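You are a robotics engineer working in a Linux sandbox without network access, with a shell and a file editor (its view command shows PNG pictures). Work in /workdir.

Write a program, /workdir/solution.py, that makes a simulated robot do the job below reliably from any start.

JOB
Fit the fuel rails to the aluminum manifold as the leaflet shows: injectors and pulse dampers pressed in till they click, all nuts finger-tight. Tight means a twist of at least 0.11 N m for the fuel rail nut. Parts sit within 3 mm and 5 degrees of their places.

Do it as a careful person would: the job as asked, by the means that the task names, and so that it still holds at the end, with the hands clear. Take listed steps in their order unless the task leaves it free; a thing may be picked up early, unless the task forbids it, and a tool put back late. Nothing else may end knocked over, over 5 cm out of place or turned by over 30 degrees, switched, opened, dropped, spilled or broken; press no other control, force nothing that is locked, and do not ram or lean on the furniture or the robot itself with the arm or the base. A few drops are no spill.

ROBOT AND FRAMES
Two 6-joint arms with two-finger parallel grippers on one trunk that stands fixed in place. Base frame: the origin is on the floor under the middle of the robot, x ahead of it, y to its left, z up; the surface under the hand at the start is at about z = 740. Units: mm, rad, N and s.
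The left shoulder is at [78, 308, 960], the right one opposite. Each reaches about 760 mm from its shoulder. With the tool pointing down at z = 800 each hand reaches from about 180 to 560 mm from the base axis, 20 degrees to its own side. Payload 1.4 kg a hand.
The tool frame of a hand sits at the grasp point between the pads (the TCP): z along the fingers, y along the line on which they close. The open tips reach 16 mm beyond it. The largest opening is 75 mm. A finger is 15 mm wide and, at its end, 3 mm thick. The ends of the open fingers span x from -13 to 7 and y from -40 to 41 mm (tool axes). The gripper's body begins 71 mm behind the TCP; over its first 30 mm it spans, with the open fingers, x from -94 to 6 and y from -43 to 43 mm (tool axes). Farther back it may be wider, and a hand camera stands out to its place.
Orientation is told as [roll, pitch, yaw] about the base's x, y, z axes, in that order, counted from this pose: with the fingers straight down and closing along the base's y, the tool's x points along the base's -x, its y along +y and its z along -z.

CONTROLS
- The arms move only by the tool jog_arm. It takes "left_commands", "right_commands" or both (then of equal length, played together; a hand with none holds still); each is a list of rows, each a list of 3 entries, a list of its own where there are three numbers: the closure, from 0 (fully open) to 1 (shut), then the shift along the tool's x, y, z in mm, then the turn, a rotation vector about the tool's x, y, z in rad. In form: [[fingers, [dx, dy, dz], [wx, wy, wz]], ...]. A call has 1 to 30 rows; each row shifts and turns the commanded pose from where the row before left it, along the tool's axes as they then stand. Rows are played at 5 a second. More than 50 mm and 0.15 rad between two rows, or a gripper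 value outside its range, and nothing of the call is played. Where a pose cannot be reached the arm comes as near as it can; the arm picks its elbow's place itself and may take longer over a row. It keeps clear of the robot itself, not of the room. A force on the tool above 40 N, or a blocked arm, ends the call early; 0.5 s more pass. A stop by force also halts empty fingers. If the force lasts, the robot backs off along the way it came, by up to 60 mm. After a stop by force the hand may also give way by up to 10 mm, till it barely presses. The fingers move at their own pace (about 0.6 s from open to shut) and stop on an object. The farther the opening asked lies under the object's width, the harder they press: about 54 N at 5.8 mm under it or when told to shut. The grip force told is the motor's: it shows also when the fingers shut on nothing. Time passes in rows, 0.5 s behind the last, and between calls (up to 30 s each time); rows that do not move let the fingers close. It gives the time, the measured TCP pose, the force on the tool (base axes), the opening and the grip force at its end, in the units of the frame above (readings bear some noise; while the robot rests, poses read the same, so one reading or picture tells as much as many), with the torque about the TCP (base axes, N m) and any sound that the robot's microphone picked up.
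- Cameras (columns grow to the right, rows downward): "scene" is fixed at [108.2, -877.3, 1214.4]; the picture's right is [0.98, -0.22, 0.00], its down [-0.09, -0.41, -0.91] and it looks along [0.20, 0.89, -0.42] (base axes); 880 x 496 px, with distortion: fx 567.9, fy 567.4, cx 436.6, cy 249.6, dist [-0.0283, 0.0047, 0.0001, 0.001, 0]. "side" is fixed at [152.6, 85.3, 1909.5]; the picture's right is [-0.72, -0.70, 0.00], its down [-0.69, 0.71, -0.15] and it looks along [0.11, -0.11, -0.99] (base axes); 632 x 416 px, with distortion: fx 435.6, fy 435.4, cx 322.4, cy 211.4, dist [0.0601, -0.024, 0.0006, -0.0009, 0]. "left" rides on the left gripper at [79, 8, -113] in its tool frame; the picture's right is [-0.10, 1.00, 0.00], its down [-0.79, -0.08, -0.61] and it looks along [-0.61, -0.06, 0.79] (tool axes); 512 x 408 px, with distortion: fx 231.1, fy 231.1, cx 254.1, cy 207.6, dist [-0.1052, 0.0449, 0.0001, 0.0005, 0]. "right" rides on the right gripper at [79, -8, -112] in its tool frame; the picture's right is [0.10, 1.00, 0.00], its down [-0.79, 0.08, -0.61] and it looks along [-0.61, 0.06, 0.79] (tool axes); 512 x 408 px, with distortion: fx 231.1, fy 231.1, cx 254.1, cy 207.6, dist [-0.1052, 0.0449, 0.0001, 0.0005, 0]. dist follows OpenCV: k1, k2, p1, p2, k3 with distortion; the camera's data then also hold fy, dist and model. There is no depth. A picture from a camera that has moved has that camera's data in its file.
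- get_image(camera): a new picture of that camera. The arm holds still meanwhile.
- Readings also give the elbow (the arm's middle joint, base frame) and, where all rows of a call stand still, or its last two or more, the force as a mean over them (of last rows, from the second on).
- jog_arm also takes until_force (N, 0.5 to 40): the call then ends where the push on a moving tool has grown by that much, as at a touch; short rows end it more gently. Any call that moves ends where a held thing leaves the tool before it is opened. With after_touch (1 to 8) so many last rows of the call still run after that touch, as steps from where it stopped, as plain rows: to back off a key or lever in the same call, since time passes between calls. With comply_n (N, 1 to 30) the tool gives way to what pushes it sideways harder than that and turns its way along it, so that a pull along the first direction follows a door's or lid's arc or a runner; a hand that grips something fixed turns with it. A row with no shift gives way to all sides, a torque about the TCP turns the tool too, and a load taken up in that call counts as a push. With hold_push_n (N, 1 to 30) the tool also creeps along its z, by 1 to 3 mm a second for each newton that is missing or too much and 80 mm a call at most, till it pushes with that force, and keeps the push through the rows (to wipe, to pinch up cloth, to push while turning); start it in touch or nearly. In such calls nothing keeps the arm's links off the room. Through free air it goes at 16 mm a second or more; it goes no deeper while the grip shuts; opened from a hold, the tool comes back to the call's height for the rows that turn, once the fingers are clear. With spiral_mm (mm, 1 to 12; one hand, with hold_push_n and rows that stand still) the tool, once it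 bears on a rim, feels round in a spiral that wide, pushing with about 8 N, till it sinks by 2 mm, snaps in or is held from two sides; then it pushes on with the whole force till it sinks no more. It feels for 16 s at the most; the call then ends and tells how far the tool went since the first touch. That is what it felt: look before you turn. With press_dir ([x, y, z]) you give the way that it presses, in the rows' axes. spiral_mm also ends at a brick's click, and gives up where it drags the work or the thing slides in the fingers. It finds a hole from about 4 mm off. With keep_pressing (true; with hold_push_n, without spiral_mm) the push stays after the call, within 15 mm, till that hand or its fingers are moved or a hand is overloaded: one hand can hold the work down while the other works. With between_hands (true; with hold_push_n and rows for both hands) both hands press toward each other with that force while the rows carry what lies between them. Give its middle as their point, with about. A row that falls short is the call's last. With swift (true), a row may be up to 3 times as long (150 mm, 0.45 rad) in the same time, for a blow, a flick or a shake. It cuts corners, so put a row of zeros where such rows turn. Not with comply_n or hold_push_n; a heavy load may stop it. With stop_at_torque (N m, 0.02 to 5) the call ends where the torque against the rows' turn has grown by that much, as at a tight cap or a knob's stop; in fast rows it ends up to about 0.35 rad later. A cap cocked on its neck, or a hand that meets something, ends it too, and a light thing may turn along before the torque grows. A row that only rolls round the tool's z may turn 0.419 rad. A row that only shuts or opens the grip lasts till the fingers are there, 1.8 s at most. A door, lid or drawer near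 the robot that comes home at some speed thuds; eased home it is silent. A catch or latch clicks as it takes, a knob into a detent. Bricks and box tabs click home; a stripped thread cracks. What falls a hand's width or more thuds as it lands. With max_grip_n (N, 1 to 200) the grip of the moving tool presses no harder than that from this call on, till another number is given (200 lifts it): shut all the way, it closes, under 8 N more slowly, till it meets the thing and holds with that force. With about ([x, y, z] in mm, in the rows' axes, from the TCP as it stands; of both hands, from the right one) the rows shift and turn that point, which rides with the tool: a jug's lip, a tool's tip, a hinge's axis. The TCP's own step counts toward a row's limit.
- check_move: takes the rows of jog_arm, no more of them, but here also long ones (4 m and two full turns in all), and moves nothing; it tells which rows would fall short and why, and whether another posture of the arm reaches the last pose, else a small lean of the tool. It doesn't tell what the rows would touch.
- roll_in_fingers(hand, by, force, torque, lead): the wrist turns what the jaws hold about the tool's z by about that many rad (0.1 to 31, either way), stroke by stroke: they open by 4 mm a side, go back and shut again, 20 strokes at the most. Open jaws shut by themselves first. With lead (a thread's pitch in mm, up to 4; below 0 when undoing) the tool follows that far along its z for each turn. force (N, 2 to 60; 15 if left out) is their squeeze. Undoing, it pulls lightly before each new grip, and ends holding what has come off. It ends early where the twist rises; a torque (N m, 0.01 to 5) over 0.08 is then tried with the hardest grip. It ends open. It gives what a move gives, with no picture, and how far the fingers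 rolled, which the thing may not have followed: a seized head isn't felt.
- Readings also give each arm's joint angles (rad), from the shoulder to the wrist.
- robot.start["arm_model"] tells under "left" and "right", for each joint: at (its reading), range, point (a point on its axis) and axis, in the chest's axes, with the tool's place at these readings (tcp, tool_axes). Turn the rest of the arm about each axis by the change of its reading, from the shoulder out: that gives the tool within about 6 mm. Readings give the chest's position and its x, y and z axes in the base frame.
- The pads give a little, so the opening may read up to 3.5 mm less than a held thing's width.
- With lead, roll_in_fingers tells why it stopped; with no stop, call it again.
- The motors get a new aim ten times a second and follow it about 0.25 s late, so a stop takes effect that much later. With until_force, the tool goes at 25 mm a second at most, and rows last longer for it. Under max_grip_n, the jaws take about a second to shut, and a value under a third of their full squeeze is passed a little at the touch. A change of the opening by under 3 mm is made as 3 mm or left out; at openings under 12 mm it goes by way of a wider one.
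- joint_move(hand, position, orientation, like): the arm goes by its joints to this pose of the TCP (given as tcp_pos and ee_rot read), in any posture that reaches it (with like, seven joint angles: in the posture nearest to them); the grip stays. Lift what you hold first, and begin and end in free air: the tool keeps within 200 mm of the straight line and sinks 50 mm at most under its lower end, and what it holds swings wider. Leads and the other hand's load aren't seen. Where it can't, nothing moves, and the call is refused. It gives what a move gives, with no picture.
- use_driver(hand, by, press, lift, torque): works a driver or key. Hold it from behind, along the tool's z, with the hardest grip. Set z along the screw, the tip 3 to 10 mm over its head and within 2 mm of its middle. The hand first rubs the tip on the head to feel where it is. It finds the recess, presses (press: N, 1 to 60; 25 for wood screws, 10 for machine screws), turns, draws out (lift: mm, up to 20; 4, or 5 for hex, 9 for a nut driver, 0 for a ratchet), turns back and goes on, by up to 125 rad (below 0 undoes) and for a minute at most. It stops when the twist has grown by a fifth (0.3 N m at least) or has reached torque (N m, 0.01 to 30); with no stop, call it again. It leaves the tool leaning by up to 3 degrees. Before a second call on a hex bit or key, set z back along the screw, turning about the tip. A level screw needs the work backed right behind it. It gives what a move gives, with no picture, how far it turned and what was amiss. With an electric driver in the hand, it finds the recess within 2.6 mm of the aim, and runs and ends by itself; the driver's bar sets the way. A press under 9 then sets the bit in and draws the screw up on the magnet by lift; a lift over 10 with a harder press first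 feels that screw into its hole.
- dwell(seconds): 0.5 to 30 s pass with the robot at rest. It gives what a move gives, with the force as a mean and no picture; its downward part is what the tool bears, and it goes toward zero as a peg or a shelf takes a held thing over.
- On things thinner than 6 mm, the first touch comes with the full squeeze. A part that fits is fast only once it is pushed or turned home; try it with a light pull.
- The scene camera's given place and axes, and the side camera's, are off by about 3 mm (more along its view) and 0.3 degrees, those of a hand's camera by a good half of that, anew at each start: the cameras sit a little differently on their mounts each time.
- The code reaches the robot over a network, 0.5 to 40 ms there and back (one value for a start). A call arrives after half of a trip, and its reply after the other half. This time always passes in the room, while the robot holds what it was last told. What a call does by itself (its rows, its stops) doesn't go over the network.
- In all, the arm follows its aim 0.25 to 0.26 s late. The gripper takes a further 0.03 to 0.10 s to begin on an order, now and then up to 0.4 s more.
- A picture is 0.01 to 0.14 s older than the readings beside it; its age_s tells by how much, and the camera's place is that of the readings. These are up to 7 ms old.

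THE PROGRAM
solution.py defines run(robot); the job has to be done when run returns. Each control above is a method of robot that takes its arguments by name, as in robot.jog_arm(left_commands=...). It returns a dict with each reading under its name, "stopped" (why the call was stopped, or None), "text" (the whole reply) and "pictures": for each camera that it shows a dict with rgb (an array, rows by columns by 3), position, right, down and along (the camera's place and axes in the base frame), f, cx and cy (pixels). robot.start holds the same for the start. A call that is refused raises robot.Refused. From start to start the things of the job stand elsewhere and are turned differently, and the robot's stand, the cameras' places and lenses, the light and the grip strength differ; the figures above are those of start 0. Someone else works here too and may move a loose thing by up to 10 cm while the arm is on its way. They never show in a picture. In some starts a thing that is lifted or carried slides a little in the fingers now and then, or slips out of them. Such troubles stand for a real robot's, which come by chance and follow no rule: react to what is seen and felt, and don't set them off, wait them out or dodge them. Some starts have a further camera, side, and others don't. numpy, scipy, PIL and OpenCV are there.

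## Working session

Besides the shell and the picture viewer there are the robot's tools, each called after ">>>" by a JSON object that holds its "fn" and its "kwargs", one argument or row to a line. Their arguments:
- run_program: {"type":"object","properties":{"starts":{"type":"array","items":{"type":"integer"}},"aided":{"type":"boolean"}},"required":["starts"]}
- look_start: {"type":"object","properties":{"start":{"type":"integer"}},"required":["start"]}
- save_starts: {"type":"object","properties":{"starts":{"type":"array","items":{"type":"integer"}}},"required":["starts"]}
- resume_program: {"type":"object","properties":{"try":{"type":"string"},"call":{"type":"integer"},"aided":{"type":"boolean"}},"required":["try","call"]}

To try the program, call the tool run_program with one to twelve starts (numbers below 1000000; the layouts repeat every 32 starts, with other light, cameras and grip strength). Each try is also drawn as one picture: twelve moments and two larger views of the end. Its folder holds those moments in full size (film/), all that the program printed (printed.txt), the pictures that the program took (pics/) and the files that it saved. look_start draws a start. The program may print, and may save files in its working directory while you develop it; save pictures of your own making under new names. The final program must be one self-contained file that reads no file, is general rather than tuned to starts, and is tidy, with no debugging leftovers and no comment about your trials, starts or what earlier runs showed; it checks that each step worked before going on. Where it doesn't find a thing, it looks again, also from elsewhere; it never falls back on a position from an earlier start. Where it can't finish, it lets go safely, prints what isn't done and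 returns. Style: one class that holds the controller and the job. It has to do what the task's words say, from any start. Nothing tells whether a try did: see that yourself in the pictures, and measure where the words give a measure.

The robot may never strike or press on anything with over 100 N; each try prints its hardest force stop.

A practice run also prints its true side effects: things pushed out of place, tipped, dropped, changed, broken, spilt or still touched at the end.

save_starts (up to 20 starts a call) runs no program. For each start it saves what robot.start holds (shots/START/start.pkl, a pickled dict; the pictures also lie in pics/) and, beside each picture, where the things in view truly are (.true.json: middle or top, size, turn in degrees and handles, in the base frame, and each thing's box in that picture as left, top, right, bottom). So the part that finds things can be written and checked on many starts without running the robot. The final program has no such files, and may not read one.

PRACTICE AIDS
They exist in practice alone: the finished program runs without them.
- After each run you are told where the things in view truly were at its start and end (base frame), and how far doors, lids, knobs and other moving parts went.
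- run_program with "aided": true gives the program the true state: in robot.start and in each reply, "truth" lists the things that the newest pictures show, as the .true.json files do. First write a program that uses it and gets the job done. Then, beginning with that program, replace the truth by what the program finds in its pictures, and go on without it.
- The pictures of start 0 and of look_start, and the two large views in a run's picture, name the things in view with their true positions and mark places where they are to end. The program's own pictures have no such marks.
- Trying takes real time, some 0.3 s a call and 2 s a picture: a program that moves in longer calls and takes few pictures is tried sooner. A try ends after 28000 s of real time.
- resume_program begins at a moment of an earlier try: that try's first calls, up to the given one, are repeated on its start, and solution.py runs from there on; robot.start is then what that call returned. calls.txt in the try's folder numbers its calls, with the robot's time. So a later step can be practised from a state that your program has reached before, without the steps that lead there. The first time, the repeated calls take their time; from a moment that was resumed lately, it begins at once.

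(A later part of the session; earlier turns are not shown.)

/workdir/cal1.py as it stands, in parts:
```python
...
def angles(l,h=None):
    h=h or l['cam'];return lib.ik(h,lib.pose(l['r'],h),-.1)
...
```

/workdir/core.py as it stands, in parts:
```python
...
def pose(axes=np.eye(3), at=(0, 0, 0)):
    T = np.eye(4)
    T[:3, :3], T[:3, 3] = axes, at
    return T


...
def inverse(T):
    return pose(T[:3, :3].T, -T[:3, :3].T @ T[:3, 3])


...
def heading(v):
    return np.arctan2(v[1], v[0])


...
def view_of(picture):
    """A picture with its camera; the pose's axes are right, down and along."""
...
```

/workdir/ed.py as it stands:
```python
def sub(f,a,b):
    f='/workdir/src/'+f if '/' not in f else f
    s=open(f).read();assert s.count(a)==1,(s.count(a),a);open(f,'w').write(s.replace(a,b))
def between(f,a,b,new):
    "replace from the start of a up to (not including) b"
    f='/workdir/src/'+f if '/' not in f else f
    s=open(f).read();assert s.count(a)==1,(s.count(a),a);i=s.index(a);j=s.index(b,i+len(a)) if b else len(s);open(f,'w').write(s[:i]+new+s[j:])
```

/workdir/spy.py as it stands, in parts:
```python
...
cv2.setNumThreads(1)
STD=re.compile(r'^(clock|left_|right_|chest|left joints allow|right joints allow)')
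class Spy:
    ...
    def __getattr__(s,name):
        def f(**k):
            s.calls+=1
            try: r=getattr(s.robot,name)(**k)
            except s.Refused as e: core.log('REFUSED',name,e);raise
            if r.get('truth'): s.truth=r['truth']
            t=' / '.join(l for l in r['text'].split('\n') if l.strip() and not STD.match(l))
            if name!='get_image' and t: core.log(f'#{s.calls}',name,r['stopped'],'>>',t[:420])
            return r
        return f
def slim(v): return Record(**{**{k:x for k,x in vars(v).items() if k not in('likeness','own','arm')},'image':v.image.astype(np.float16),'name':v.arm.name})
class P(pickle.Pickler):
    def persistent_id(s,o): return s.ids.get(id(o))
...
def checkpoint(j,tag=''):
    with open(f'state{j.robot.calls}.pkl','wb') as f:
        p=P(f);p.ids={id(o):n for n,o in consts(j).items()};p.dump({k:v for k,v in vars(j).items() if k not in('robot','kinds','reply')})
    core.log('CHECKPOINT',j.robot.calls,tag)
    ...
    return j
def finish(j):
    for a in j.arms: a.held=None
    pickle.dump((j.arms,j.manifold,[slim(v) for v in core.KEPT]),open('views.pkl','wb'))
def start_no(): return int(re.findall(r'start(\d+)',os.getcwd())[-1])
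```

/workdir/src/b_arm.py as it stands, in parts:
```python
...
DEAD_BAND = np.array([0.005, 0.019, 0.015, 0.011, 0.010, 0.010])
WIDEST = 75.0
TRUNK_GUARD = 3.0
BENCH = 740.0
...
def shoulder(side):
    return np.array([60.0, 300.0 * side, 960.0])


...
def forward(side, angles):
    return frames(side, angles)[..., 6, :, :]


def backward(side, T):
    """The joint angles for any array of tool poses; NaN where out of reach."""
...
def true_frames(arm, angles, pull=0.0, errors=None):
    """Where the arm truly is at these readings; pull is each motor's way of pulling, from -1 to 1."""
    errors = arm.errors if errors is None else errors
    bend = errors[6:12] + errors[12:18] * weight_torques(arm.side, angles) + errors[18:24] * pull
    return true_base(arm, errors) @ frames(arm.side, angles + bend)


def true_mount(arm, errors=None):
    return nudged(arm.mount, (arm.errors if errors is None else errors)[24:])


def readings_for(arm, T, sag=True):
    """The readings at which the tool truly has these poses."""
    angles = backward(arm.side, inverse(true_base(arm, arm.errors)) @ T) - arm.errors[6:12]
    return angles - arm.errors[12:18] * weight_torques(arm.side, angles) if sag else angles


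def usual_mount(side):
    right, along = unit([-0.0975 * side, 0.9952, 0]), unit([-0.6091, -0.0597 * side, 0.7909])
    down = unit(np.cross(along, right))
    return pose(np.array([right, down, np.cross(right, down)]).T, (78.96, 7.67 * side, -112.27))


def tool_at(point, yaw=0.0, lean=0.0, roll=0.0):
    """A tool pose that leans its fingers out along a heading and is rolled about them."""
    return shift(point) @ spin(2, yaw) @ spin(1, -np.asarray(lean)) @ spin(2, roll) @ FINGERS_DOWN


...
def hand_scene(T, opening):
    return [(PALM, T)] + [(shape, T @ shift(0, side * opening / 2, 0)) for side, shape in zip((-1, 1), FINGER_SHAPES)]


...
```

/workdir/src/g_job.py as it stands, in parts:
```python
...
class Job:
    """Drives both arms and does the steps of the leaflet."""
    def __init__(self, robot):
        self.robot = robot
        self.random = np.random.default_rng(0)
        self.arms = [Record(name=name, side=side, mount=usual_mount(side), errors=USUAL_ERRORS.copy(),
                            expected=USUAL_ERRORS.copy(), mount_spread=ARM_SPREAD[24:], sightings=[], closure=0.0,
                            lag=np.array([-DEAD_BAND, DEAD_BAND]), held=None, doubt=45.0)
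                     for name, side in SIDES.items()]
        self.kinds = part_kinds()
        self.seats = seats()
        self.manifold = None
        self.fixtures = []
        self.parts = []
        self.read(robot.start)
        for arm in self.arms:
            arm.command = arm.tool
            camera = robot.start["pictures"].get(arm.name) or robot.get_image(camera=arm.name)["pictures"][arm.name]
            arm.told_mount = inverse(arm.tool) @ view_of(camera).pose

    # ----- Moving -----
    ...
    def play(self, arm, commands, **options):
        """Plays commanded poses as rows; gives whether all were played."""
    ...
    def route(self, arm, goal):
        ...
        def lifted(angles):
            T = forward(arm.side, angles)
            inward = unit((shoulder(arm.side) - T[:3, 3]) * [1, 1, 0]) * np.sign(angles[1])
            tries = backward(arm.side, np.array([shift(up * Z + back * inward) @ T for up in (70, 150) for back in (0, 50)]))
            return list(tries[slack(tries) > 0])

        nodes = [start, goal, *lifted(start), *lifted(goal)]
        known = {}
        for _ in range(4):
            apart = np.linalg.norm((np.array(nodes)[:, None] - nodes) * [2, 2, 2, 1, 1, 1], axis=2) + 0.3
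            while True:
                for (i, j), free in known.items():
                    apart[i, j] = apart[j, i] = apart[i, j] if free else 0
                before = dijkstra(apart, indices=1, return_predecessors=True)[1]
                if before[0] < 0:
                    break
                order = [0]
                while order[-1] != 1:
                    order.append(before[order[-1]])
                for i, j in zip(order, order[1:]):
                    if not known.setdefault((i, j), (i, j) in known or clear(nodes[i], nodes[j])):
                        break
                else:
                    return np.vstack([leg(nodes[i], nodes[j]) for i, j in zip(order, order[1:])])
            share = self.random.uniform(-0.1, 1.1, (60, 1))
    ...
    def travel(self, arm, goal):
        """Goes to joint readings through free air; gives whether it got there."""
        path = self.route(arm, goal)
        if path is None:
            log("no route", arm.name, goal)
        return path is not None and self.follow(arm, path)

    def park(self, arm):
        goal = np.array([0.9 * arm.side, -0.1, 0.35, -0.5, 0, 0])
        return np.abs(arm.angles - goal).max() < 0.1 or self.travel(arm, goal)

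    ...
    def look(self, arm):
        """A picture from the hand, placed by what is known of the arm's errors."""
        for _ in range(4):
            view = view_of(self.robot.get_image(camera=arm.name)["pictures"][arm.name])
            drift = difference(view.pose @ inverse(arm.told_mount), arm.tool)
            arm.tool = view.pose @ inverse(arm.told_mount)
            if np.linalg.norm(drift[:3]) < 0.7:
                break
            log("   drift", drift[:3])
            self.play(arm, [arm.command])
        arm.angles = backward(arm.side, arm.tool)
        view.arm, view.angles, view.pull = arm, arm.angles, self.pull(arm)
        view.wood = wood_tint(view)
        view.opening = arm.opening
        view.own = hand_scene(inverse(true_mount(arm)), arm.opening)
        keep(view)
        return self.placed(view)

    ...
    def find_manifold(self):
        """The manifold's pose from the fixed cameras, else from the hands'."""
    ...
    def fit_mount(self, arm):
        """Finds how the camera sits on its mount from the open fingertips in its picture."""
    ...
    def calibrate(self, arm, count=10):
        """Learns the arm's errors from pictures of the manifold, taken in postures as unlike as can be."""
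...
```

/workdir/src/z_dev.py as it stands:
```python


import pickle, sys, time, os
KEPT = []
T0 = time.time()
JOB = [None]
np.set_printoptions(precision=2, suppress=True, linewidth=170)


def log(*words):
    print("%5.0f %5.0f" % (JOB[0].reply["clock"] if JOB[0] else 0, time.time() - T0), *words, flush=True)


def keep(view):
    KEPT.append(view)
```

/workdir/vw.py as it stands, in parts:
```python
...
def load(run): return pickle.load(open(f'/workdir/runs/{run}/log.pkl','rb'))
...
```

```bash
cd /workdir && grep -v "joints allow" runs/010_start0/out.txt | sed -n '100,230p' | cut -c1-170 | grep -v drift
```

```text
  155   110       settle [ 1.16 -0.18  1.14] [ 0.24 -0.2  -0.07] [-1. -1. -1.  1.  1.  1.] [-2.97 -0.44 -4.85  2.31  4.87  0.88]
  156   111       settle [ 0.05  0.43 -0.14] [ 0.02 -0.08  0.08] [-1.  0. -1.  1.  1.  0.] [ 1.27 -1.06  1.78 -2.1   0.6   0.07]
  156   111 down
  157   111       settle [ 0.19  0.12 -3.2 ] [-0.04  0.29 -0.08] [ 1.  1.  1. -1.  0.  0.] [ 1.21 11.65  1.66 -8.31 -1.84 -2.29]
  158   112       settle [-0.52  0.04  0.87] [-0.08  0.08 -0.11] [ 1.  1.  1. -1. -1.  0.] [ 0.86 -2.5  -1.11  4.83 -2.1  -2.5 ]
  159   113       settle [-0.91 -0.27  0.  ] [ 0.19 -0.05 -0.33] [ 1. -1. -1.  1. -1.  0.] [-3.59 -3.29  3.38 -0.52  2.83 -2.88]
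  160   113       settle [-1.22 -0.18 -1.88] [-0.06  0.38 -0.29] [-1. -1.  1.  0.  1.  0.] [-0.23  5.5   2.41 -1.43 -2.83 -4.4 ]
  161   114       settle [-0.44  0.89  0.05] [ 0.08  0.23 -0.19] [ 0.  1.  1. -1. -1. -1.] [ 2.36  1.69 -2.3   4.86 -0.28 -5.81]
  162   114       settle [0.85 0.55 1.78] [ 0.   -0.46  0.19] [ 1.  1. -1.  1.  0. -1.] [ 1.85 -8.01  0.93 -0.89  1.37  1.28]
  162   114 down
  163   115       settle [ 0.27  0.45 -2.25] [0.13 0.15 0.2 ] [ 1.  1.  1. -1.  0.  0.] [ 0.53  8.19  0.99 -6.26  2.6   2.58]
  164   115       settle [-0.93  0.45 -0.42] [0.09 0.27 0.28] [ 1.  1.  1. -1.  1.  0.] [0.71 1.39 0.16 3.45 1.78 3.91]
  165   116       settle [ 0.11 -0.67  1.47] [ 0.   -0.16  0.21] [1. 1. 0. 1. 1. 0.] [-2.44 -5.42 -0.68  3.22  1.59  5.98]
  166   116       settle [1.88 0.51 0.5 ] [-0.09 -0.57 -0.15] [-1. -1. -1.  1.  1.  1.] [ 2.81 -3.25  1.74 -8.75 -1.31 -5.12]
  167   117       settle [1.98 0.23 0.04] [-0.13 -0.57 -0.04] [ 1. -1.  1. -1.  0. -1.] [  2.35  -1.83   2.33 -10.86  -1.63  -2.76]
  168   118       settle [-2.1  -0.42 -1.19] [ 0.12  0.59 -0.16] [ 1. -1.  1. -1. -1.  0.] [-3.05  4.53 -0.07  6.1   0.84  0.03]
  168   118 A
  169   118       settle [-0.74 -0.76  1.27] [-0.12  0.09  0.19] [-1. -1. -1.  1.  1. -1.] [-1.53 -3.75 -1.48  6.47 -1.29  5.27]
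  170   119       settle [ 0.87 -0.25 -0.08] [-0.1  -0.12  0.35] [-1. -1. -1.  1.  0.  1.] [ 0.64  1.07 -0.65 -2.78 -0.4   5.72]
  171   119       settle [ 0.83 -0.33  0.17] [-0.1  -0.02  0.23] [ 1.  1. -1. -1.  0.  1.] [ 0.37  2.15 -2.93  0.18 -0.92  3.96]
  172   120       settle [ 0.53 -0.33  0.16] [-0.1  -0.02  0.23] [ 0.  1. -1.  0.  0.  0.] [ 0.23  1.06 -1.74  0.07 -0.89  4.07]
  172   120 down
  173   120       settle [ 1.87 -0.47  1.5 ] [-0.02  0.   -0.33] [ 0.  1.  1. -1.  0.  1.] [ -0.72   3.96 -11.35   7.32  -1.28  -4.84]
  174   121       settle [-0.08 -0.18  1.77] [ 0.04 -0.04 -0.2 ] [-1.  1. -1.  1.  0. -1.] [-1.23 -4.34 -3.35  7.1   0.34 -2.31]
  175   121       settle [ 0.62 -0.25 -0.33] [-0.16 -0.26  0.05] [-1. -1. -1.  1.  0.  0.] [ 0.76 -1.22  3.19 -6.95 -2.13  0.52]
  176   122       settle [-0.93 -0.38 -2.42] [0.   0.32 0.08] [ 1. -1.  1. -1. -1.  0.] [-1.43  6.76  3.44 -4.54 -0.12  2.94]
  177   123       settle [0.36 0.01 1.04] [-0.1  -0.19  0.15] [-1.  1.  1. -1.  0.  0.] [ 1.15 -4.05 -0.04  0.56 -1.01  1.7 ]
  178   123       settle [0.16 0.3  0.46] [ 0.04 -0.2   0.29] [ 1. -1.  0.  0.  0.  0.] [ 0.55 -3.78  2.15 -1.77  2.07  4.17]
  178   123 down
  179   124       settle [-1.85  0.72 -0.69] [0.04 0.08 0.1 ] [ 0.  1.  1. -1.  1.  1.] [ 1.32 -4.02  7.94 -2.43  0.68  0.27]
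  180   124       settle [ 1.65 -0.46  1.88] [ 0.05 -0.08 -0.05] [ 1. -1.  1. -1.  0.  0.] [-1.45  0.29 -9.44  7.82  1.15  0.45]
  181   125       settle [-1.87  0.44 -0.13] [ 0.13  0.32 -0.19] [-1.  0. -1.  1.  0.  0.] [-0.3  -1.37  1.91  5.37  0.8  -3.29]
  182   125       settle [-0.23  0.16 -0.14] [ 0.04  0.11 -0.11] [ 0. -1.  1.  1.  0.  0.] [ 0.11  1.19 -0.82  1.62  0.04 -2.19]
  184   126 A
  185   127       settle [ 0.37 -0.75 -3.61] [0.16 0.7  0.13] [-1.  1. -1.  1.  1.  1.] [-2.54 13.92 -9.36  8.04  3.37  3.25]
  186   128       settle [ 1.54 -0.69  2.2 ] [-0.13 -0.26  0.03] [-1.  1. -1.  1.  1.  0.] [-0.56 -0.27 -6.43  1.63 -0.35  1.8 ]
  187   128       settle [-0.59  0.14 -0.82] [-0.08 -0.05 -0.03] [-1.  0. -1.  1.  0.  0.] [ 0.68 -1.59  6.29 -5.87 -1.75 -0.18]
  188   129       settle [-0.95  0.28 -2.13] [-0.05  0.01 -0.03] [ 1. -1.  1. -1. -1.  0.] [ 0.69 -0.45  9.79 -9.37 -1.49 -0.37]
  189   129       settle [1.22 0.25 1.14] [ 0.02 -0.39  0.  ] [ 1.  0.  1. -1.  0.  0.] [ 0.59 -1.52  0.36 -5.56  0.98 -1.38]
  190   130       settle [0.89 0.18 0.99] [ 0.07 -0.26  0.07] [ 1. -1.  0. -1.  0.  0.] [-0.17 -1.06 -0.9  -2.29  2.53 -0.13]
  190   130 down
  191   130       settle [ 1.09 -0.21  3.24] [-0.11 -0.19 -0.16] [-1.  1.  1. -1.  1.  0.] [ 1.1  -3.26 -7.81  7.39 -3.39 -2.27]
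  192   131       settle [-1.36  0.27 -0.34] [-0.01  0.24 -0.22] [ 1. -1. -1.  1. -1.  0.] [ 1.15 -1.67  1.63  4.31 -3.85 -3.39]
  193   131       settle [0.61 0.58 0.96] [ 0.14 -0.21 -0.03] [ 1. -1.  1.  1. -1.  0.] [ 0.67 -1.66 -0.6  -0.9   1.71 -2.84]
  194   132       settle [ 0.61 -0.29  1.22] [ 0.02 -0.22 -0.14] [ 1. -1. -1.  0.  1.  0.] [-0.39 -1.66 -1.22 -0.94 -0.48 -2.29]
  195   132       settle [ 1.05 -0.71  1.26] [-0.14 -0.34 -0.27] [ 0. -1. -1.  0.  0.  0.] [ 0.12 -1.12 -0.62 -4.62 -4.05 -2.96]
  196   133       settle [-0.13  0.15 -1.35] [ 0.37 -0.   -0.04] [ 0. -1. -1. -1. -1.  0.] [-2.21  2.1   1.85 -2.73  5.93 -2.8 ]
  196   133 down
  197   134       settle [-1.48  0.8  -0.43] [0.42 0.12 0.03] [-1.  1.  1. -1.  1.  0.] [-1.54 -3.17  3.84  2.89  6.57 -2.72]
  198   134       settle [ 1.66 -0.72  2.35] [ 0.03 -0.41 -0.22] [-1. -1.  1.  1.  1.  0.] [-1.04 -1.73 -4.63 -0.71 -0.34 -3.33]
  199   135       settle [1.24 0.08 0.97] [-0.11 -0.2  -0.21] [-1. -1. -1.  0.  0.  0.] [ 2.02  0.63 -3.06 -1.43 -4.43 -3.63]
  200   135       settle [-3.78 -0.69 -3.27] [ 0.16  0.58 -0.41] [ 1.  1. -1. -1. -1.  0.] [-2.66 -0.52  9.69  1.43 -2.26 -4.03]
  201   136       settle [-1.99 -0.13 -1.86] [ 0.2   0.27 -0.04] [-1. -1.  1.  1. -1. -1.] [-2.23 -0.53  6.03 -0.14  2.85 -0.42]
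  202   136       settle [ 0.5  -0.06  0.25] [-0.01 -0.23  0.22] [-1. -1.  1.  0.  1.  0.] [-0.89 -1.1   2.5  -5.54  3.43  3.44]
  202   136 A
  203   137       settle [ 0.57 -0.83  0.91] [-0.35 -0.39 -0.21] [-1. -1. -1.  1.  1.  0.] [ 0.81 -2.85  4.34 -9.48 -6.46 -0.47]
  204   138       settle [ 0.65 -0.13 -0.6 ] [-0.05 -0.04  0.21] [ 1. -1.  1. -1. -1.  0.] [-0.49  2.48 -0.04 -3.42  2.19  3.72]
  205   138       settle [1.14 0.14 2.  ] [0.01 0.05 0.09] [-1.  1.  0. -1.  1.  0.] [  0.68   1.16 -10.59  10.29   0.62   0.62]
  206   139       settle [ 0.78 -1.    2.94] [-0.07 -0.03 -0.01] [ 1.  1. -1.  1.  0.  0.] [ -1.66  -1.47 -10.38  11.1    0.01   1.85]
  207   139       settle [1.11 0.42 0.71] [-0.35 -0.15  0.04] [-1. -1. -1.  1.  0.  0.] [ 3.87  0.49 -1.17 -3.17 -6.22  1.02]
  208   140       settle [ 0.58  0.47 -1.42] [-0.35  0.06  0.06] [ 1.  0. -1. -1. -1.  0.] [ 3.9   3.82  1.87 -5.93 -6.59  1.74]
  208   140 down
  209   140       settle [ 3.33 -0.43  1.2 ] [-0.05 -0.21  0.1 ] [ 1.  1.  1. -1. -1.  0.] [  0.37   7.39 -13.04   1.8    0.77   1.1 ]
  210   141       settle [ 0.32 -0.38  2.11] [ 0.01 -0.22  0.18] [ 0.  1. -1.  1.  0.  0.] [-1.82 -4.49 -1.47  2.15  3.89  3.3 ]
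  211   141       settle [-0.35 -1.35 -0.99] [-0.14 -0.03 -0.08] [-1. -1. -1.  1.  1.  0.] [-2.55  1.1   3.63 -5.74 -1.1   2.34]
  212   142       settle [-0.24 -0.05 -0.21] [-0.07  0.02  0.02] [-1.  1.  1. -1.  0.  0.] [ 0.21 -0.37  1.52 -1.12 -0.88  1.02]
  212   142 down
  213   143       settle [-0.87  0.51 -1.57] [-0.22  0.33  0.05] [ 0.  1.  1. -1.  0.  0.] [ 2.73  2.27  1.75  0.98 -4.98  1.65]
  214   143       settle [-1.19 -0.31 -0.62] [-0.21  0.31 -0.01] [ 1.  1.  1.  0. -1.  0.] [ 0.47 -0.2   0.97  3.8  -4.    2.43]
  215   144       settle [-0.71  0.1  -0.38] [-0.02  0.13  0.15] [ 1.  0.  1.  1. -1.  0.] [-0.36 -0.8   1.64  1.34  1.36  2.83]
  216   144       settle [ 0.73 -0.38  0.27] [ 0.26 -0.18  0.25] [ 0. -1.  1.  1.  0.  0.] [-3.67  0.6  -1.4  -1.4   9.11  2.98]
  216   145       settle [0.46 0.26 1.01] [0.09 0.02 0.15] [-1.  1. -1. -1.  1.  0.] [-0.21 -0.53 -4.42  5.64  3.02  1.27]
  218   145       settle [-0.43 -0.25 -0.57] [-0.13  0.16 -0.01] [ 0. -1. -1.  1.  1.  0.] [ 0.32  1.03  0.16  1.12 -2.52  1.48]
  218   145 A
  219   146       settle [-0.18  0.32 -0.14] [-0.04  0.27  0.35] [-1.  1. -1.  1.  1. -1.] [ 0.24  1.75 -4.02  6.94  2.37  5.64]
  219   146 down
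  221   147       settle [ 1.07 -0.75  1.06] [-0.35 -0.56  0.08] [ 0.  1.  1. -1.  1.  1.] [  0.06  -3.5    6.04 -13.44  -2.31   3.62]
  222   147       settle [-0.63  0.82  0.54] [ 0.22 -0.04  0.01] [ 0. -1.  1. -1. -1.  0.] [ 0.15 -3.57  2.34  1.33  3.07 -2.5 ]
  222   148       settle [ 3.37 -0.63  4.05] [-0.16 -0.74 -0.09] [ 0. -1.  1.  1.  1.  0.] [ 0.59 -1.98 -8.06 -3.49 -1.33 -1.47]
  224   148       settle [-2.06 -0.78 -1.7 ] [ 0.05  0.48 -0.15] [ 1. -1. -1. -1.  0.  0.] [-2.25  0.9   1.81  5.68 -1.    0.19]
  224   149       settle [-1.02  0.61  0.1 ] [ 0.11  0.41 -0.08] [-1.  1.  1.  1.  0.  0.] [ 1.14  0.08 -4.48 11.9  -1.37 -2.33]
  225   149       settle [-1.53  0.85 -0.59] [-0.02  0.15 -0.16] [ 1.  0. -1.  1.  0.  0.] [ 2.22 -3.33  5.97 -0.21 -3.86 -3.47]
  225   149 down
  227   150       settle [-2.38  0.3  -1.77] [ 0.27  0.21 -0.2 ] [ 1.  1.  1. -1. -1.  0.] [-1.47 -2.6   9.03 -2.01  1.76 -4.1 ]
  228   150       settle [ 1.13 -0.44  2.24] [ 0.19 -0.19 -0.32] [-1. -1.  1. -1.  1. -1.] [-1.04 -1.25 -7.05  5.43  0.26 -6.03]
  228   151       settle [ 1.83 -0.43  2.32] [ 0.07 -0.29 -0.13] [-1. -1. -1.  1.  0. -1.] [-0.55 -0.28 -7.6   2.93  0.67 -2.81]
  229   151       settle [-1.34  1.01 -2.14] [-0.03  0.09  0.04] [-1.  0. -1.  1.  0.  0.] [ 2.01 -0.6   9.78 -7.78 -1.47 -0.59]
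  230   152       settle [-1.38  0.79 -2.44] [-0.19  0.28  0.41] [ 1. -1.  1. -1.  0.  0.] [ 1.56  1.17  7.2  -3.92  0.27  7.  ]
  231   152       settle [0.25 0.25 0.66] [ 0.09 -0.07 -0.24] [ 1.  1.  1. -1.  0.  1.] [ 0.82 -0.84 -1.37  1.21 -1.68 -5.04]
  234   154 A
  235   155       settle [-0.56 -2.19 -1.09] [-0.5   0.32 -0.11] [-1. -1.  1. -1. -1.  0.] [-3.26  5.87  0.02  3.19 -5.26  1.54]
  236   155       settle [ 0.7   0.34 -0.3 ] [0.08 0.01 0.34] [-1.  1.  0.  1. -1.  0.] [-0.06  2.52 -1.78 -1.38  1.46  5.95]
  237   156       settle [0.38 1.4  0.75] [ 0.31 -0.05  0.21] [ 0.  1. -1. -1.  0.  1.] [ 1.71 -1.81 -2.35  0.79  4.58  1.9 ]
  238   156       settle [-0.56 -0.23  0.07] [-0.14 -0.03 -0.16] [ 1. -1. -1.  0.  1.  0.] [ 1.27 -1.35  1.6   0.48 -2.52 -4.1 ]
  238   156 down
  239   157       settle [ 2.36 -0.16  0.79] [ 0.06 -0.29  0.21] [ 1.  1.  1. -1. -1. -1.] [-3.18  0.05 -4.87 -0.27 -1.21  6.95]
  240   157       settle [-0.7  -0.17  0.56] [-0.01  0.17  0.11] [-1.  0. -1.  0.  0.  1.] [ 0.17 -1.42 -0.58  4.81  1.24  1.71]
  241   158       settle [-1.66  0.3  -0.98] [-0.01  0.16 -0.17] [ 0. -1.  0.  1.  0.  0.] [ 2.65  0.48  4.7  -2.55  1.02 -5.7 ]
  242   158       settle [-1.91 -1.44 -1.16] [-0.09  0.44 -0.48] [ 1.  0.  1. -1.  0. -1.] [-3.92  2.35  4.07  1.35  2.   -4.51]
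  243   159       settle [-0.32 -0.45  0.86] [0.01 0.14 0.28] [-1.  1.  1.  1.  1. -1.] [-1.05 -2.31 -1.11  5.45  1.47  5.98]
  244   159       settle [-1.52 -0.32 -0.7 ] [ 0.11  0.15 -0.06] [-1. -1. -1.  1.  0.  1.] [-0.41 -1.97  6.06 -2.67  2.92 -0.63]
  244   159 down
  245   160       settle [ 1.16  1.35 -0.43] [ 0.12 -0.2  -0.18] [-1.  1.  1. -1.  1.  0.] [ 1.87  3.07 -2.64 -4.53  0.14 -5.09]
  246   161       settle [1.39 1.47 1.55] [ 0.12 -0.37 -0.18] [ 1.  1. -1. -1.  0. -1.] [ 2.68 -4.09 -4.05  1.34 -1.17 -5.85]
  247   161       settle [ 0.78 -0.42 -0.81] [ 0.02 -0.09  0.28] [ 1. -1. -1.  1.  0. -1.] [-1.7   2.33  0.91 -4.87 -0.35  6.56]
  248   161       settle [-0.97 -1.4   0.36] [-0.23  0.31 -0.05] [-1.  1.  1. -1.  0.  1.] [-2.42  0.06 -0.65  7.31 -1.03  1.54]
  249   162       settle [-1.33 -1.15  0.87] [-0.19  0.14 -0.28] [-1.  0. -1.  1.  0.  0.] [-1.12 -4.38  2.12  6.05 -1.88 -3.79]
  250   163       settle [-2.16  0.8   0.  ] [-0.08  0.08 -0.06] [-1. -1.  1.  1. -1.  0.] [ 6.45 -3.25  4.75  0.45 -0.71 -7.43]
  250   163 A
  252   163       settle [0.39 0.03 0.29] [ 0.21 -0.09 -0.35] [ 1. -1. -1.  1.  1.  0.] [-2.94 -2.05  0.39 -1.43  2.45 -3.15]
  252   163 down
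  253   164       settle [ 3.08 -0.4   0.35] [ 0.05 -0.48 -0.41] [-1.  1.  1. -1.  1.  0.] [-5.59  0.82 -4.31 -4.48 -3.21 -1.6 ]
  254   165       settle [0.6  0.64 0.34] [ 0.36 -0.02 -0.3 ] [-1.  1. -1. -1. -1.  0.] [-2.96 -0.97 -1.48 -0.75  5.38 -2.32]
  255   165       settle [-1.5  -0.11 -0.82] [-0.21  0.27 -0.1 ] [-1. -1. -1.  0.  1.  0.] [ 2.51  3.05  1.49  1.51 -1.13 -4.31]
  256   165       settle [-1.05 -0.92 -0.67] [-0.29  0.23 -0.07] [ 1.  1.  1.  1.  0. -1.] [ 0.19  2.79  1.16  2.12 -2.73 -1.49]
  256   166       settle [3.06 0.67 1.33] [ 0.31 -0.84  0.02] [ 0.  1.  1.  1. -1.  0.] [-1.69 -7.46 -0.28 -7.98 -1.93  2.1 ]
  257   166       settle [-0.98 -0.    0.37] [ 0.03  0.12 -0.  ] [-1. -1.  0. -1. -1.  0.] [ 0.72 -2.33  1.45  2.59  1.47 -0.76]
  257   166 down
  259   167       settle [-1.96 -1.1  -1.05] [-0.08  0.45  0.08] [ 1.  1.  1. -1.  0.  0.] [-1.47  2.44  3.71  1.67  2.3   2.93]
  260   168       settle [-1.16 -0.43  0.28] [0.05 0.24 0.06] [-1.  1.  1.  1.  1.  0.] [-0.92 -1.83  1.58  3.72  2.71  2.03]
  260   168       settle [1.68 1.14 0.67] [ 0.27 -0.16  0.11] [-1. -1.  1.  1.  1.  0.] [-0.54  0.18 -5.07  0.17  2.9   2.56]
  261   169       settle [ 1.27  0.52 -0.22] [-0.04 -0.15  0.12] [-1.  0. -1.  0.  1.  0.] [ 0.92  3.16 -3.5  -1.68 -1.73  1.13]
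  262   169       settle [-1.16 -1.05 -0.42] [-0.34  0.28  0.24] [ 1.  1. -1. -1. -1.  0.] [ 1.03  2.47  0.56  4.07 -3.06  3.24]
  263   170       settle [-0.8  -0.53 -0.38] [-0.13  0.17  0.25] [ 1.  1.  0.  1. -1.  0.] [ 0.72  1.12  1.34  1.25 -0.74  3.67]
  263   170 A
  265   171       settle [-2.59 -0.48 -1.29] [-0.19  0.65 -0.08] [ 1. -1. -1.  1. -1. -1.] [ 1.17  5.01  2.11  4.64  2.49 -2.56]
  266   171       settle [ 0.   -0.94 -0.91] [-0.14  0.14 -0.22] [1. 1. 1. 1. 1. 0.] [-2.88  3.88  0.19 -0.6  -1.06 -0.95]
  267   172       settle [2.31 0.7  1.41] [ 0.16 -0.77 -0.09] [-1.  1.  0.  0.  0.  0.] [ 0.3  -7.09 -0.46 -5.73 -3.85 -2.03]
  268   172       settle [ 0.73  0.25 -0.15] [-0.01 -0.26  0.08] [ 0. -1.  0. -1. -1.  0.] [ 1.08 -0.64  0.81 -4.11 -2.27  0.27]
  269   173       settle [-0.13 -0.05 -0.37] [-0.05 -0.06  0.08] [ 1. -1.  1. -1. -1.  0.] [ 1.05 -0.07  1.86 -2.26 -1.34  0.3 ]
  269   173 down
```

View /workdir/v/leaf.png

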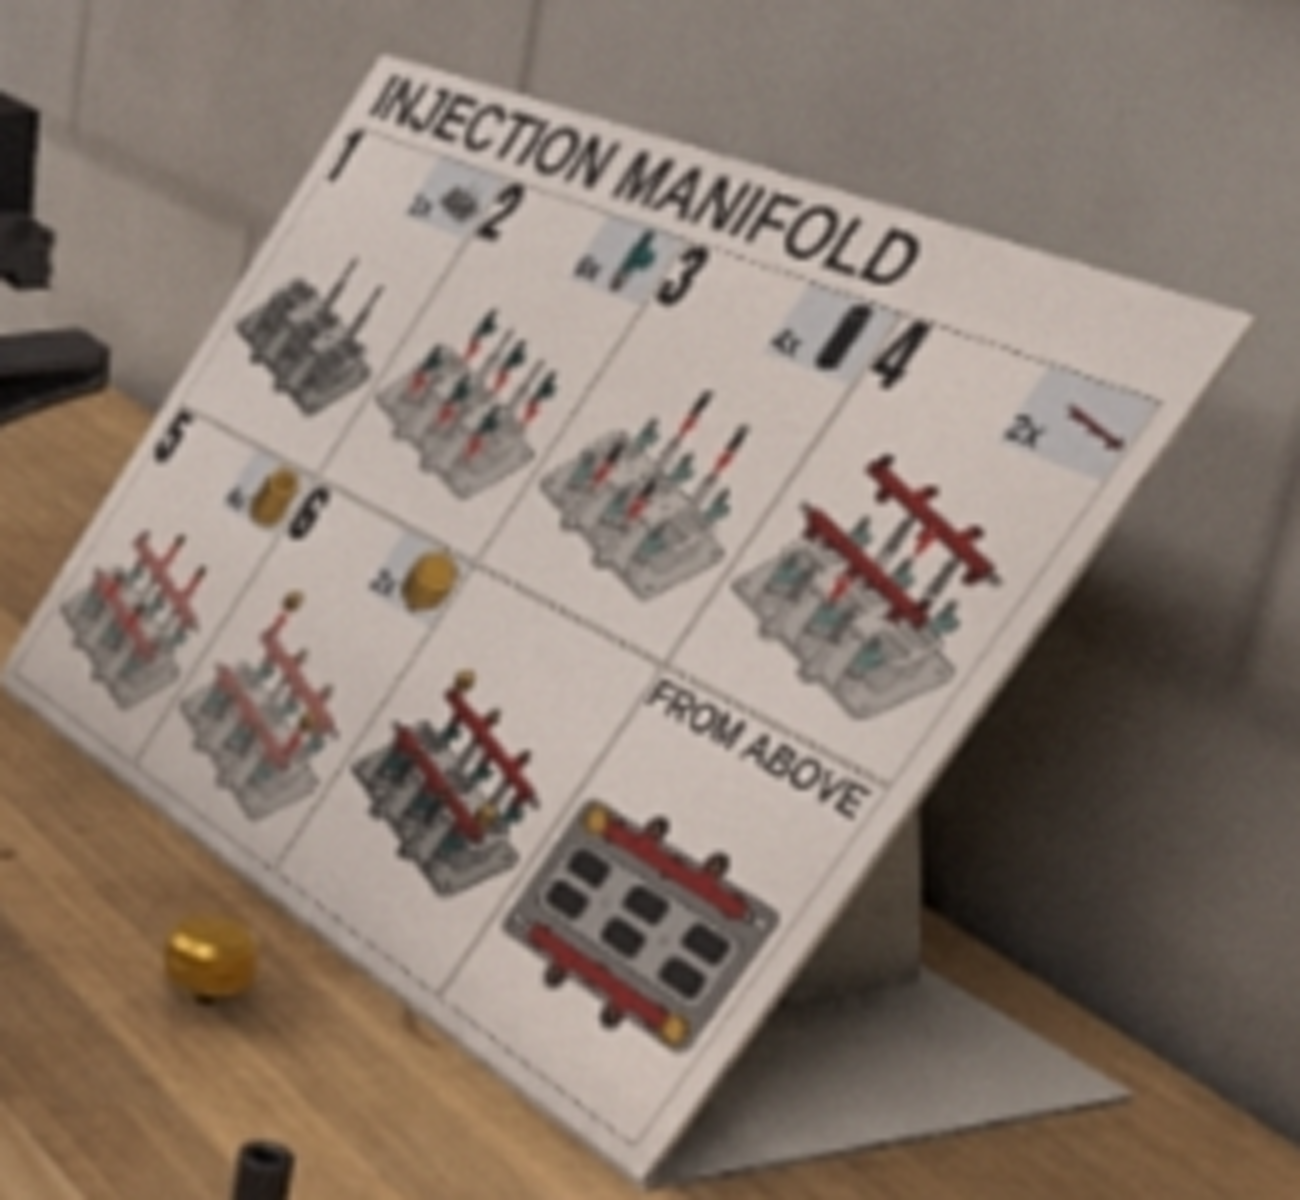

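```bash
cd /workdir && export OMP_NUM_THREADS=1 && python - <<'E'
from ed import *
sub('g_job.py','''            camera = robot.start["pictures"].get(arm.name) or robot.get_image(camera=arm.name)["pictures"][arm.name]
            arm.told_mount = inverse(arm.tool) @ view_of(camera).pose
''','''            arm.bias = view_of(robot.start["pictures"][arm.name]).pose[:3, 3] - (arm.tool @ arm.mount)[:3, 3]
''')
between('g_job.py','''        for _ in range(4):
            view = view_of(self.robot.get_image''','''        view.arm, view.angles''','''        for _ in range(4):
            view = view_of(self.robot.get_image(camera=arm.name)["pictures"][arm.name])
            drift = view.pose[:3, 3] - (arm.tool @ usual_mount(arm.side))[:3, 3] - arm.bias
            if np.linalg.norm(drift) < 0.7:
                arm.bias += 0.3 * drift
                break
            log("   drift", drift)
            self.play(arm, [arm.command])
''')
sub('b_arm.py','TRUNK_GUARD = 3.0','TRUNK_GUARD = 1.0')
open('src/z_dev.py','w').write('''

import pickle, sys, time, os
KEPT = [0]
T0 = time.time()
JOB = [None]
np.set_printoptions(precision=2, suppress=True, linewidth=170)


def log(*words):
    job = JOB[0]
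    print("%4.0f #%d" % (job.reply["clock"] if job else 0, getattr(getattr(job, "robot", 0), "calls", 0)), *words, flush=True)


def keep(view):
    view.number = JOB[0].robot.calls
    os.makedirs("views", exist_ok=True)
    slim = {k: x for k, x in vars(view).items() if k not in ("likeness", "own", "arm", "image")}
    slim.update(name=view.arm.name, errors=view.arm.errors.copy(), mount=view.arm.mount, side=view.arm.side,
                jpg=cv2.imencode(".png", np.clip(view.image + 0.5, 0, 255).astype(np.uint8))[1])
    pickle.dump(slim, open("views/%d.pkl" % view.number, "wb"))
''')
sub('/workdir/spy.py',"left joints allow|right joints allow)","left joints allow|right joints allow)|joints allow a turn")
sub('/workdir/spy.py',"STD.match(l)","STD.search(l)")
sub('/workdir/spy.py',"core.log(f'#{s.calls}',name","core.log(name")
between('/workdir/spy.py',"def finish(j)","def start_no","")
between('/workdir/spy.py',"def slim(v)","class P(","")
open('dev.py','a').write('''def view_at(run,n,arms=None):
    d=pickle.load(open(f'/workdir/runs/{run}/views/{n}.pkl','rb'));v=Record(**d);v.image=cv2.imdecode(d['jpg'],1).astype(np.float32);v.likeness={}
    v.arm=[a for a in arms if a.name==v.name][0] if arms else Record(name=v.name,side=v.side,errors=v.errors,mount=v.mount)
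    v.pose=true_frames(v.arm,v.angles,v.pull)[6]@true_mount(v.arm);v.own=hand_scene(inverse(true_mount(v.arm)),v.opening);return v
def numbers(run): return sorted(int(f[:-4]) for f in os.listdir(f'/workdir/runs/{run}/views'))
''')
E
cat > exp.py <<'E'
from spy import *
def run(robot):
    j=Job(Spy(robot));core.JOB[0]=j
    try:
        j.find_manifold()
        for a in j.arms: j.fit_mount(a);j.park(a)
        for a in j.arms: j.calibrate(a);j.park(a)
        checkpoint(j)
        a=j.arms[0];rng=np.random.default_rng(1);D=[]
        def go(qs):
            j.play(a,forward(1,np.array(qs)));D.append((np.array(qs),a.angles.copy(),np.array(j.reply['left_joint angles'])))
        for p,lean in (((350,250,860),.2),((520,200,900),.7)):
            T=tool_at(p,heading(np.array(p)-shoulder(1)),lean,.4);j.travel(a,readings_for(a,T));q0=readings_for(a,T)
            way=np.array([1,1,1,-1,1,1.])
            for back,n in ((.012,2),(.012,5),(.03,4)):
                out=[]
                for k in range(8):
                    q=q0+rng.normal(0,.003,6)*(k>2)
                    top=q-way*(back+DEAD_BAND);end=q+way*DEAD_BAND
                    go([(backward(1,a.command)+top)/2,top,top,q+way*(DEAD_BAND-back),*np.linspace(q+way*(DEAD_BAND-back),end,n+1)[1:],end])
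                    out.append((a.angles-q)*1000)
                print(p,back,n);print(np.array(out).round(1))
            # slow staircase
            out=[]
            for k in range(12):
                go([end+way*.002*(k+1)]);out.append((a.angles-q)*1000)
            print('stairs');print(np.array(out).round(1))
            out=[];e=end+way*.024
            for k in range(8):
                go([e+way*.003*k+way*.012,e+way*.003*(k+1)-way*.006]);out.append((a.angles-q)*1000)
            print('pulses');print(np.array(out).round(1))
        pickle.dump(D,open('D.pkl','wb'))
    except Exception: traceback.print_exc()
E
python - <<'E'
import pickle,collections,numpy as np
T=pickle.load(open('/workdir/truth.pkl','rb'));print(T[0][0])
C=collections.Counter()
for n,L in T.items():
    for t in L: C[(t['name'],round(t['centre'][2]),round(t.get('tilt',0) or 0))]+=1
for k in sorted(C): print(k,C[k],end='; ')
E
```

```text
{'name': 'rail spacer', 'centre': [225.0, -273.0, 758.0], 'size': [15.0, 15.0, 37.0], 'yaw': 24.0, 'tilt': 0, 'foot_top_z': [740.0, 777.0]}
('fuel injector', 749, 92) 190; ('fuel injector', 780, 0) 2; ('fuel rail', 761, 0) 64; ('fuel rail nut', 745, 0) 62; ('fuel rail nut', 745, 180) 3; ('fuel rail nut', 747, 99) 2; ('fuel rail nut', 748, 93) 1; ('fuel rail nut', 748, 95) 1; ('fuel rail nut', 748, 99) 1; ('fuel rail nut', 748, 102) 1; ('fuel rail nut', 761, 0) 56; ('pulse damper', 754, 0) 1; ('rail spacer', 747, 90) 1; ('rail spacer', 758, 0) 125; ('rail spacer', 760, 0) 1; ('rail spacer', 766, 0) 1; 
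```

>>> {"fn": "run_program", "kwargs": {
  "starts": [0]
}}

```text
start 0: the program ran to its end; ended at 252 s after 134 calls; force stops 0; side effects: none; picture: runs/011_start0/film.png
truly, at the start (base frame, mm): rail spacer middle [225.0, -273.0, 758.0], turned 24.0 degrees; rail spacer middle [182.0, -139.0, 758.0], turned -68.0 degrees; rail spacer middle [273.0, -24.0, 758.0], turned 93.0 degrees; rail spacer middle [511.0, -248.0, 758.0], turned 125.0 degrees; fuel rail middle [210.0, 196.0, 761.0], turned -94.0 degrees; fuel rail middle [230.0, -103.0, 761.0], turned -90.0 degrees; fuel injector middle [480.0, 485.0, 749.0], turned -16.0 degrees; fuel injector middle [571.0, 298.0, 749.0], turned 160.0 degrees; fuel injector middle [303.0, 241.0, 749.0], turned 75.0 degrees; fuel injector middle [385.0, 305.0, 780.0], turned -90.0 degrees; fuel injector middle [278.0, 370.0, 749.0], turned -32.0 degrees; fuel injector middle [370.0, 472.0, 749.0], turned -8.0 degrees; fuel rail nut middle [280.0, -394.0, 745.0], turned -89.0 degrees; fuel rail nut middle [319.0, -246.0, 761.0], turned -76.0 degrees; fuel rail nut middle [314.0, -395.0, 745.0], turned -66.0 degrees; fuel rail nut middle [337.0, -125.0, 745.0], turned -96.0 degrees
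truly, at the end (base frame, mm): rail spacer middle [225.0, -273.0, 758.0], turned 24.0 degrees; rail spacer middle [182.0, -139.0, 758.0], turned -68.0 degrees; rail spacer middle [273.0, -24.0, 758.0], turned 93.0 degrees; rail spacer middle [511.0, -248.0, 758.0], turned 125.0 degrees; fuel rail middle [210.0, 196.0, 761.0], turned -94.0 degrees; fuel rail middle [230.0, -103.0, 761.0], turned -90.0 degrees; fuel injector middle [480.0, 485.0, 749.0], turned -16.0 degrees; fuel injector middle [571.0, 298.0, 749.0], turned 160.0 degrees; fuel injector middle [303.0, 241.0, 749.0], turned 75.0 degrees; fuel injector middle [385.0, 305.0, 780.0], turned -90.0 degrees; fuel injector middle [278.0, 370.0, 749.0], turned -32.0 degrees; fuel injector middle [370.0, 472.0, 749.0], turned -8.0 degrees; fuel rail nut middle [280.0, -394.0, 745.0], turned -89.0 degrees; fuel rail nut middle [319.0, -246.0, 761.0], turned -76.0 degrees; fuel rail nut middle [314.0, -395.0, 745.0], turned -66.0 degrees; fuel rail nut middle [337.0, -125.0, 745.0], turned -96.0 degrees
```

```bash
cd /workdir; grep -c drift runs/011_start0/out.txt; sed -n '/CHECKPOINT/,$p' runs/011_start0/out.txt | cut -c1-120
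```

```text
0
 105 #44 CHECKPOINT 44 
(350, 250, 860) 0.012 2
[[ 1.1  1.3  4.1  2.3 -0.2 -4.4]
 [ 1.6  4.3  1.4  0.4 -0.9 -9.8]
 [-0.4  6.2  6.6 -1.6  0.2 -5.5]
 [-1.3  2.3  2.4  3.5 -1.2 -6.9]
 [ 3.2  5.1  2.   2.8 -1.3 -7.4]
 [ 1.5  4.1  6.6 -2.8 -2.8 -6. ]
 [ 0.3  5.   3.1  1.9 -1.  -1.9]
 [-0.5  4.4  6.  -0.  -2.6 -7.8]]
(350, 250, 860) 0.012 5
[[ 1.4  0.6  7.1  0.9 -0.1 -2.7]
 [-2.4 -1.   8.8 -2.3  0.1 -3.1]
 [-4.1 -2.9 12.3 -3.  -1.5  0.6]
 [-4.8 -3.3 12.2 -2.8  0.1  1.1]
 [-3.  -4.5 14.  -3.  -0.6  2.1]
 [-6.9 -2.3  3.8  5.9  2.9  6.6]
 [-8.  -0.5 12.3 -1.8 -0.3  2.7]
 [-8.6  0.6  7.3  2.4  1.1  6.3]]
(350, 250, 860) 0.03 4
[[-11.7   0.3   3.7   6.    2.    7.3]
 [ -7.2  -0.1   2.8   9.2  -5.7   2.6]
 [ -5.2  -3.5  10.5  -0.5  -3.4   1.9]
 [ -4.4   2.3   1.6   7.8  -7.8  -0.1]
 [-11.1  -7.7   9.3   7.7  -1.7   6.9]
 [ -7.8  -2.1   6.9   5.2  -3.1   3.7]
 [-12.8  -0.6   5.8   6.7   1.5   8.5]
 [ -8.9  -9.6  11.4   4.1  -1.3   4.3]]
stairs
[[ -5.1  -9.2  13.6  -1.2  -1.8   6.2]
 [ -5.4  -0.2  14.4  -1.9   2.6   9.1]
 [ -3.1   0.9  13.9  -2.2   3.7   9.8]
 [ -1.2   4.   15.2  -4.5   5.   13.9]
 [  1.2   3.7  20.2  -8.4   7.2  15.4]
 [  3.7   8.5  21.6 -12.1   8.7  17. ]
 [  5.7   8.4  24.4 -13.8  12.   18.9]
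 [  8.    8.7  26.9 -16.5  12.4  20.6]
 [  8.4  17.8  29.  -18.6  16.7  23.8]
 [ 11.5  17.7  29.5 -19.1  17.   24.6]
 [ 12.3  17.2  31.3 -18.8  21.2  26.7]
 [ 15.9  20.7  33.9 -24.4  20.   27.2]]
pulses
[[ 20.7  26.   37.3 -25.4  25.3  36.7]
 [ 20.4  28.9  38.2 -27.   27.7  37.2]
 [ 24.6  37.4  37.8 -28.   31.5  39.3]
 [ 26.2  38.5  43.7 -33.8  32.6  41.8]
 [ 29.2  38.2  49.6 -36.8  37.5  48.6]
 [ 30.1  38.6  53.5 -40.3  40.5  53.6]
 [ 33.9  45.6  52.1 -39.7  44.   53.2]
 [ 36.8  45.8  55.6 -44.8  46.7  57.1]]
(520, 200, 900) 0.012 2
[[ -6.   -2.6   8.1   8.4   0.9   2.9]
 [ -5.2  -7.4   7.7   7.9  -1.4   0.6]
 [ -6.   -3.6   8.    7.1  -0.2   2.2]
 [ -4.6  -6.2   5.4   6.5   0.4   2.2]
 [ -9.1  -5.9   6.1   4.7   4.2   2.6]
 [ -9.6  -8.   12.1   8.3   4.1   0.4]
 [ -9.8 -11.4  16.3   1.5   2.4   5.4]
 [ -8.5  -9.9   7.2   9.1   3.    1.6]]
(520, 200, 900) 0.012 5
[[ -9.   -8.6   5.    8.9   8.9   3.4]
 [ -4.6  -8.2   6.    7.8   2.9   0. ]
 [ -5.8 -11.    6.1   7.2   1.5  -1.6]
 [ -5.8  -9.6   7.1   9.3  -0.5  -0.6]
 [-10.8 -11.2   6.7   9.1   8.8   4.9]
 [ -6.  -10.5   4.7  10.8   4.1  -1.6]
 [ -7.4  -9.1   6.1   8.    3.3  -0.6]
 [ -5.6 -11.2  -0.1  15.7   3.   -0.7]]
(520, 200, 900) 0.03 4
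[[ -8.6 -14.5  10.4  15.1   4.5  -0. ]
 [ -8.8 -11.    5.6  11.8   4.8   0.1]
 [ -6.2 -14.7   7.8  15.5   1.7  -2.4]
 [ -4.8 -11.3   3.8  17.3   3.5  -1.9]
 [ -5.2 -10.4   1.7  19.    3.7  -2.4]
 [ -1.8 -10.5   1.9  16.9  -2.7   0.7]
 [ -4.8 -14.6  10.4  13.    2.8  -0.4]
 [ -5.2 -15.2  10.5  14.2   1.4  -1.9]]
stairs
[[ -2.6 -14.5  11.9  11.1   5.   -1.7]
 [  2.  -11.5  16.2   5.8   3.9   2.9]
 [  2.1 -10.2  17.2   3.8   6.9   5. ]
 [  3.7  -3.6  19.9   1.3   9.4   5.6]
 [  3.9  -2.8  20.    1.1  13.9   8.3]
 [  9.2   2.   20.9  -0.1  12.7   9.9]
 [  9.4   2.5  20.8  -0.5  16.   13.3]
 [ 11.6   4.8  22.   -4.1  17.2  14.6]
 [ 14.4   5.2  26.9  -6.9  17.1  14.1]
 [ 16.4   8.2  27.7 -10.8  19.8  16.9]
 [ 17.2   7.5  37.4 -17.8  20.8  18.5]
 [ 19.4  11.1  37.8 -20.   24.2  20.9]]
pulses
[[ 25.6  17.1  39.4 -19.   28.2  26.5]
 [ 26.6  19.   41.9 -21.8  33.7  31.3]
 [ 28.7  23.4  42.2 -23.   36.4  31.9]
 [ 33.5  27.2  47.3 -29.1  39.   36.1]
 [ 34.8  29.6  47.2 -27.1  43.9  39.9]
 [ 37.9  35.7  49.1 -29.2  44.7  40.9]
 [ 40.4  35.9  52.4 -32.8  48.4  45. ]
 [ 42.4  39.6  56.2 -36.5  52.6  49.1]]
```

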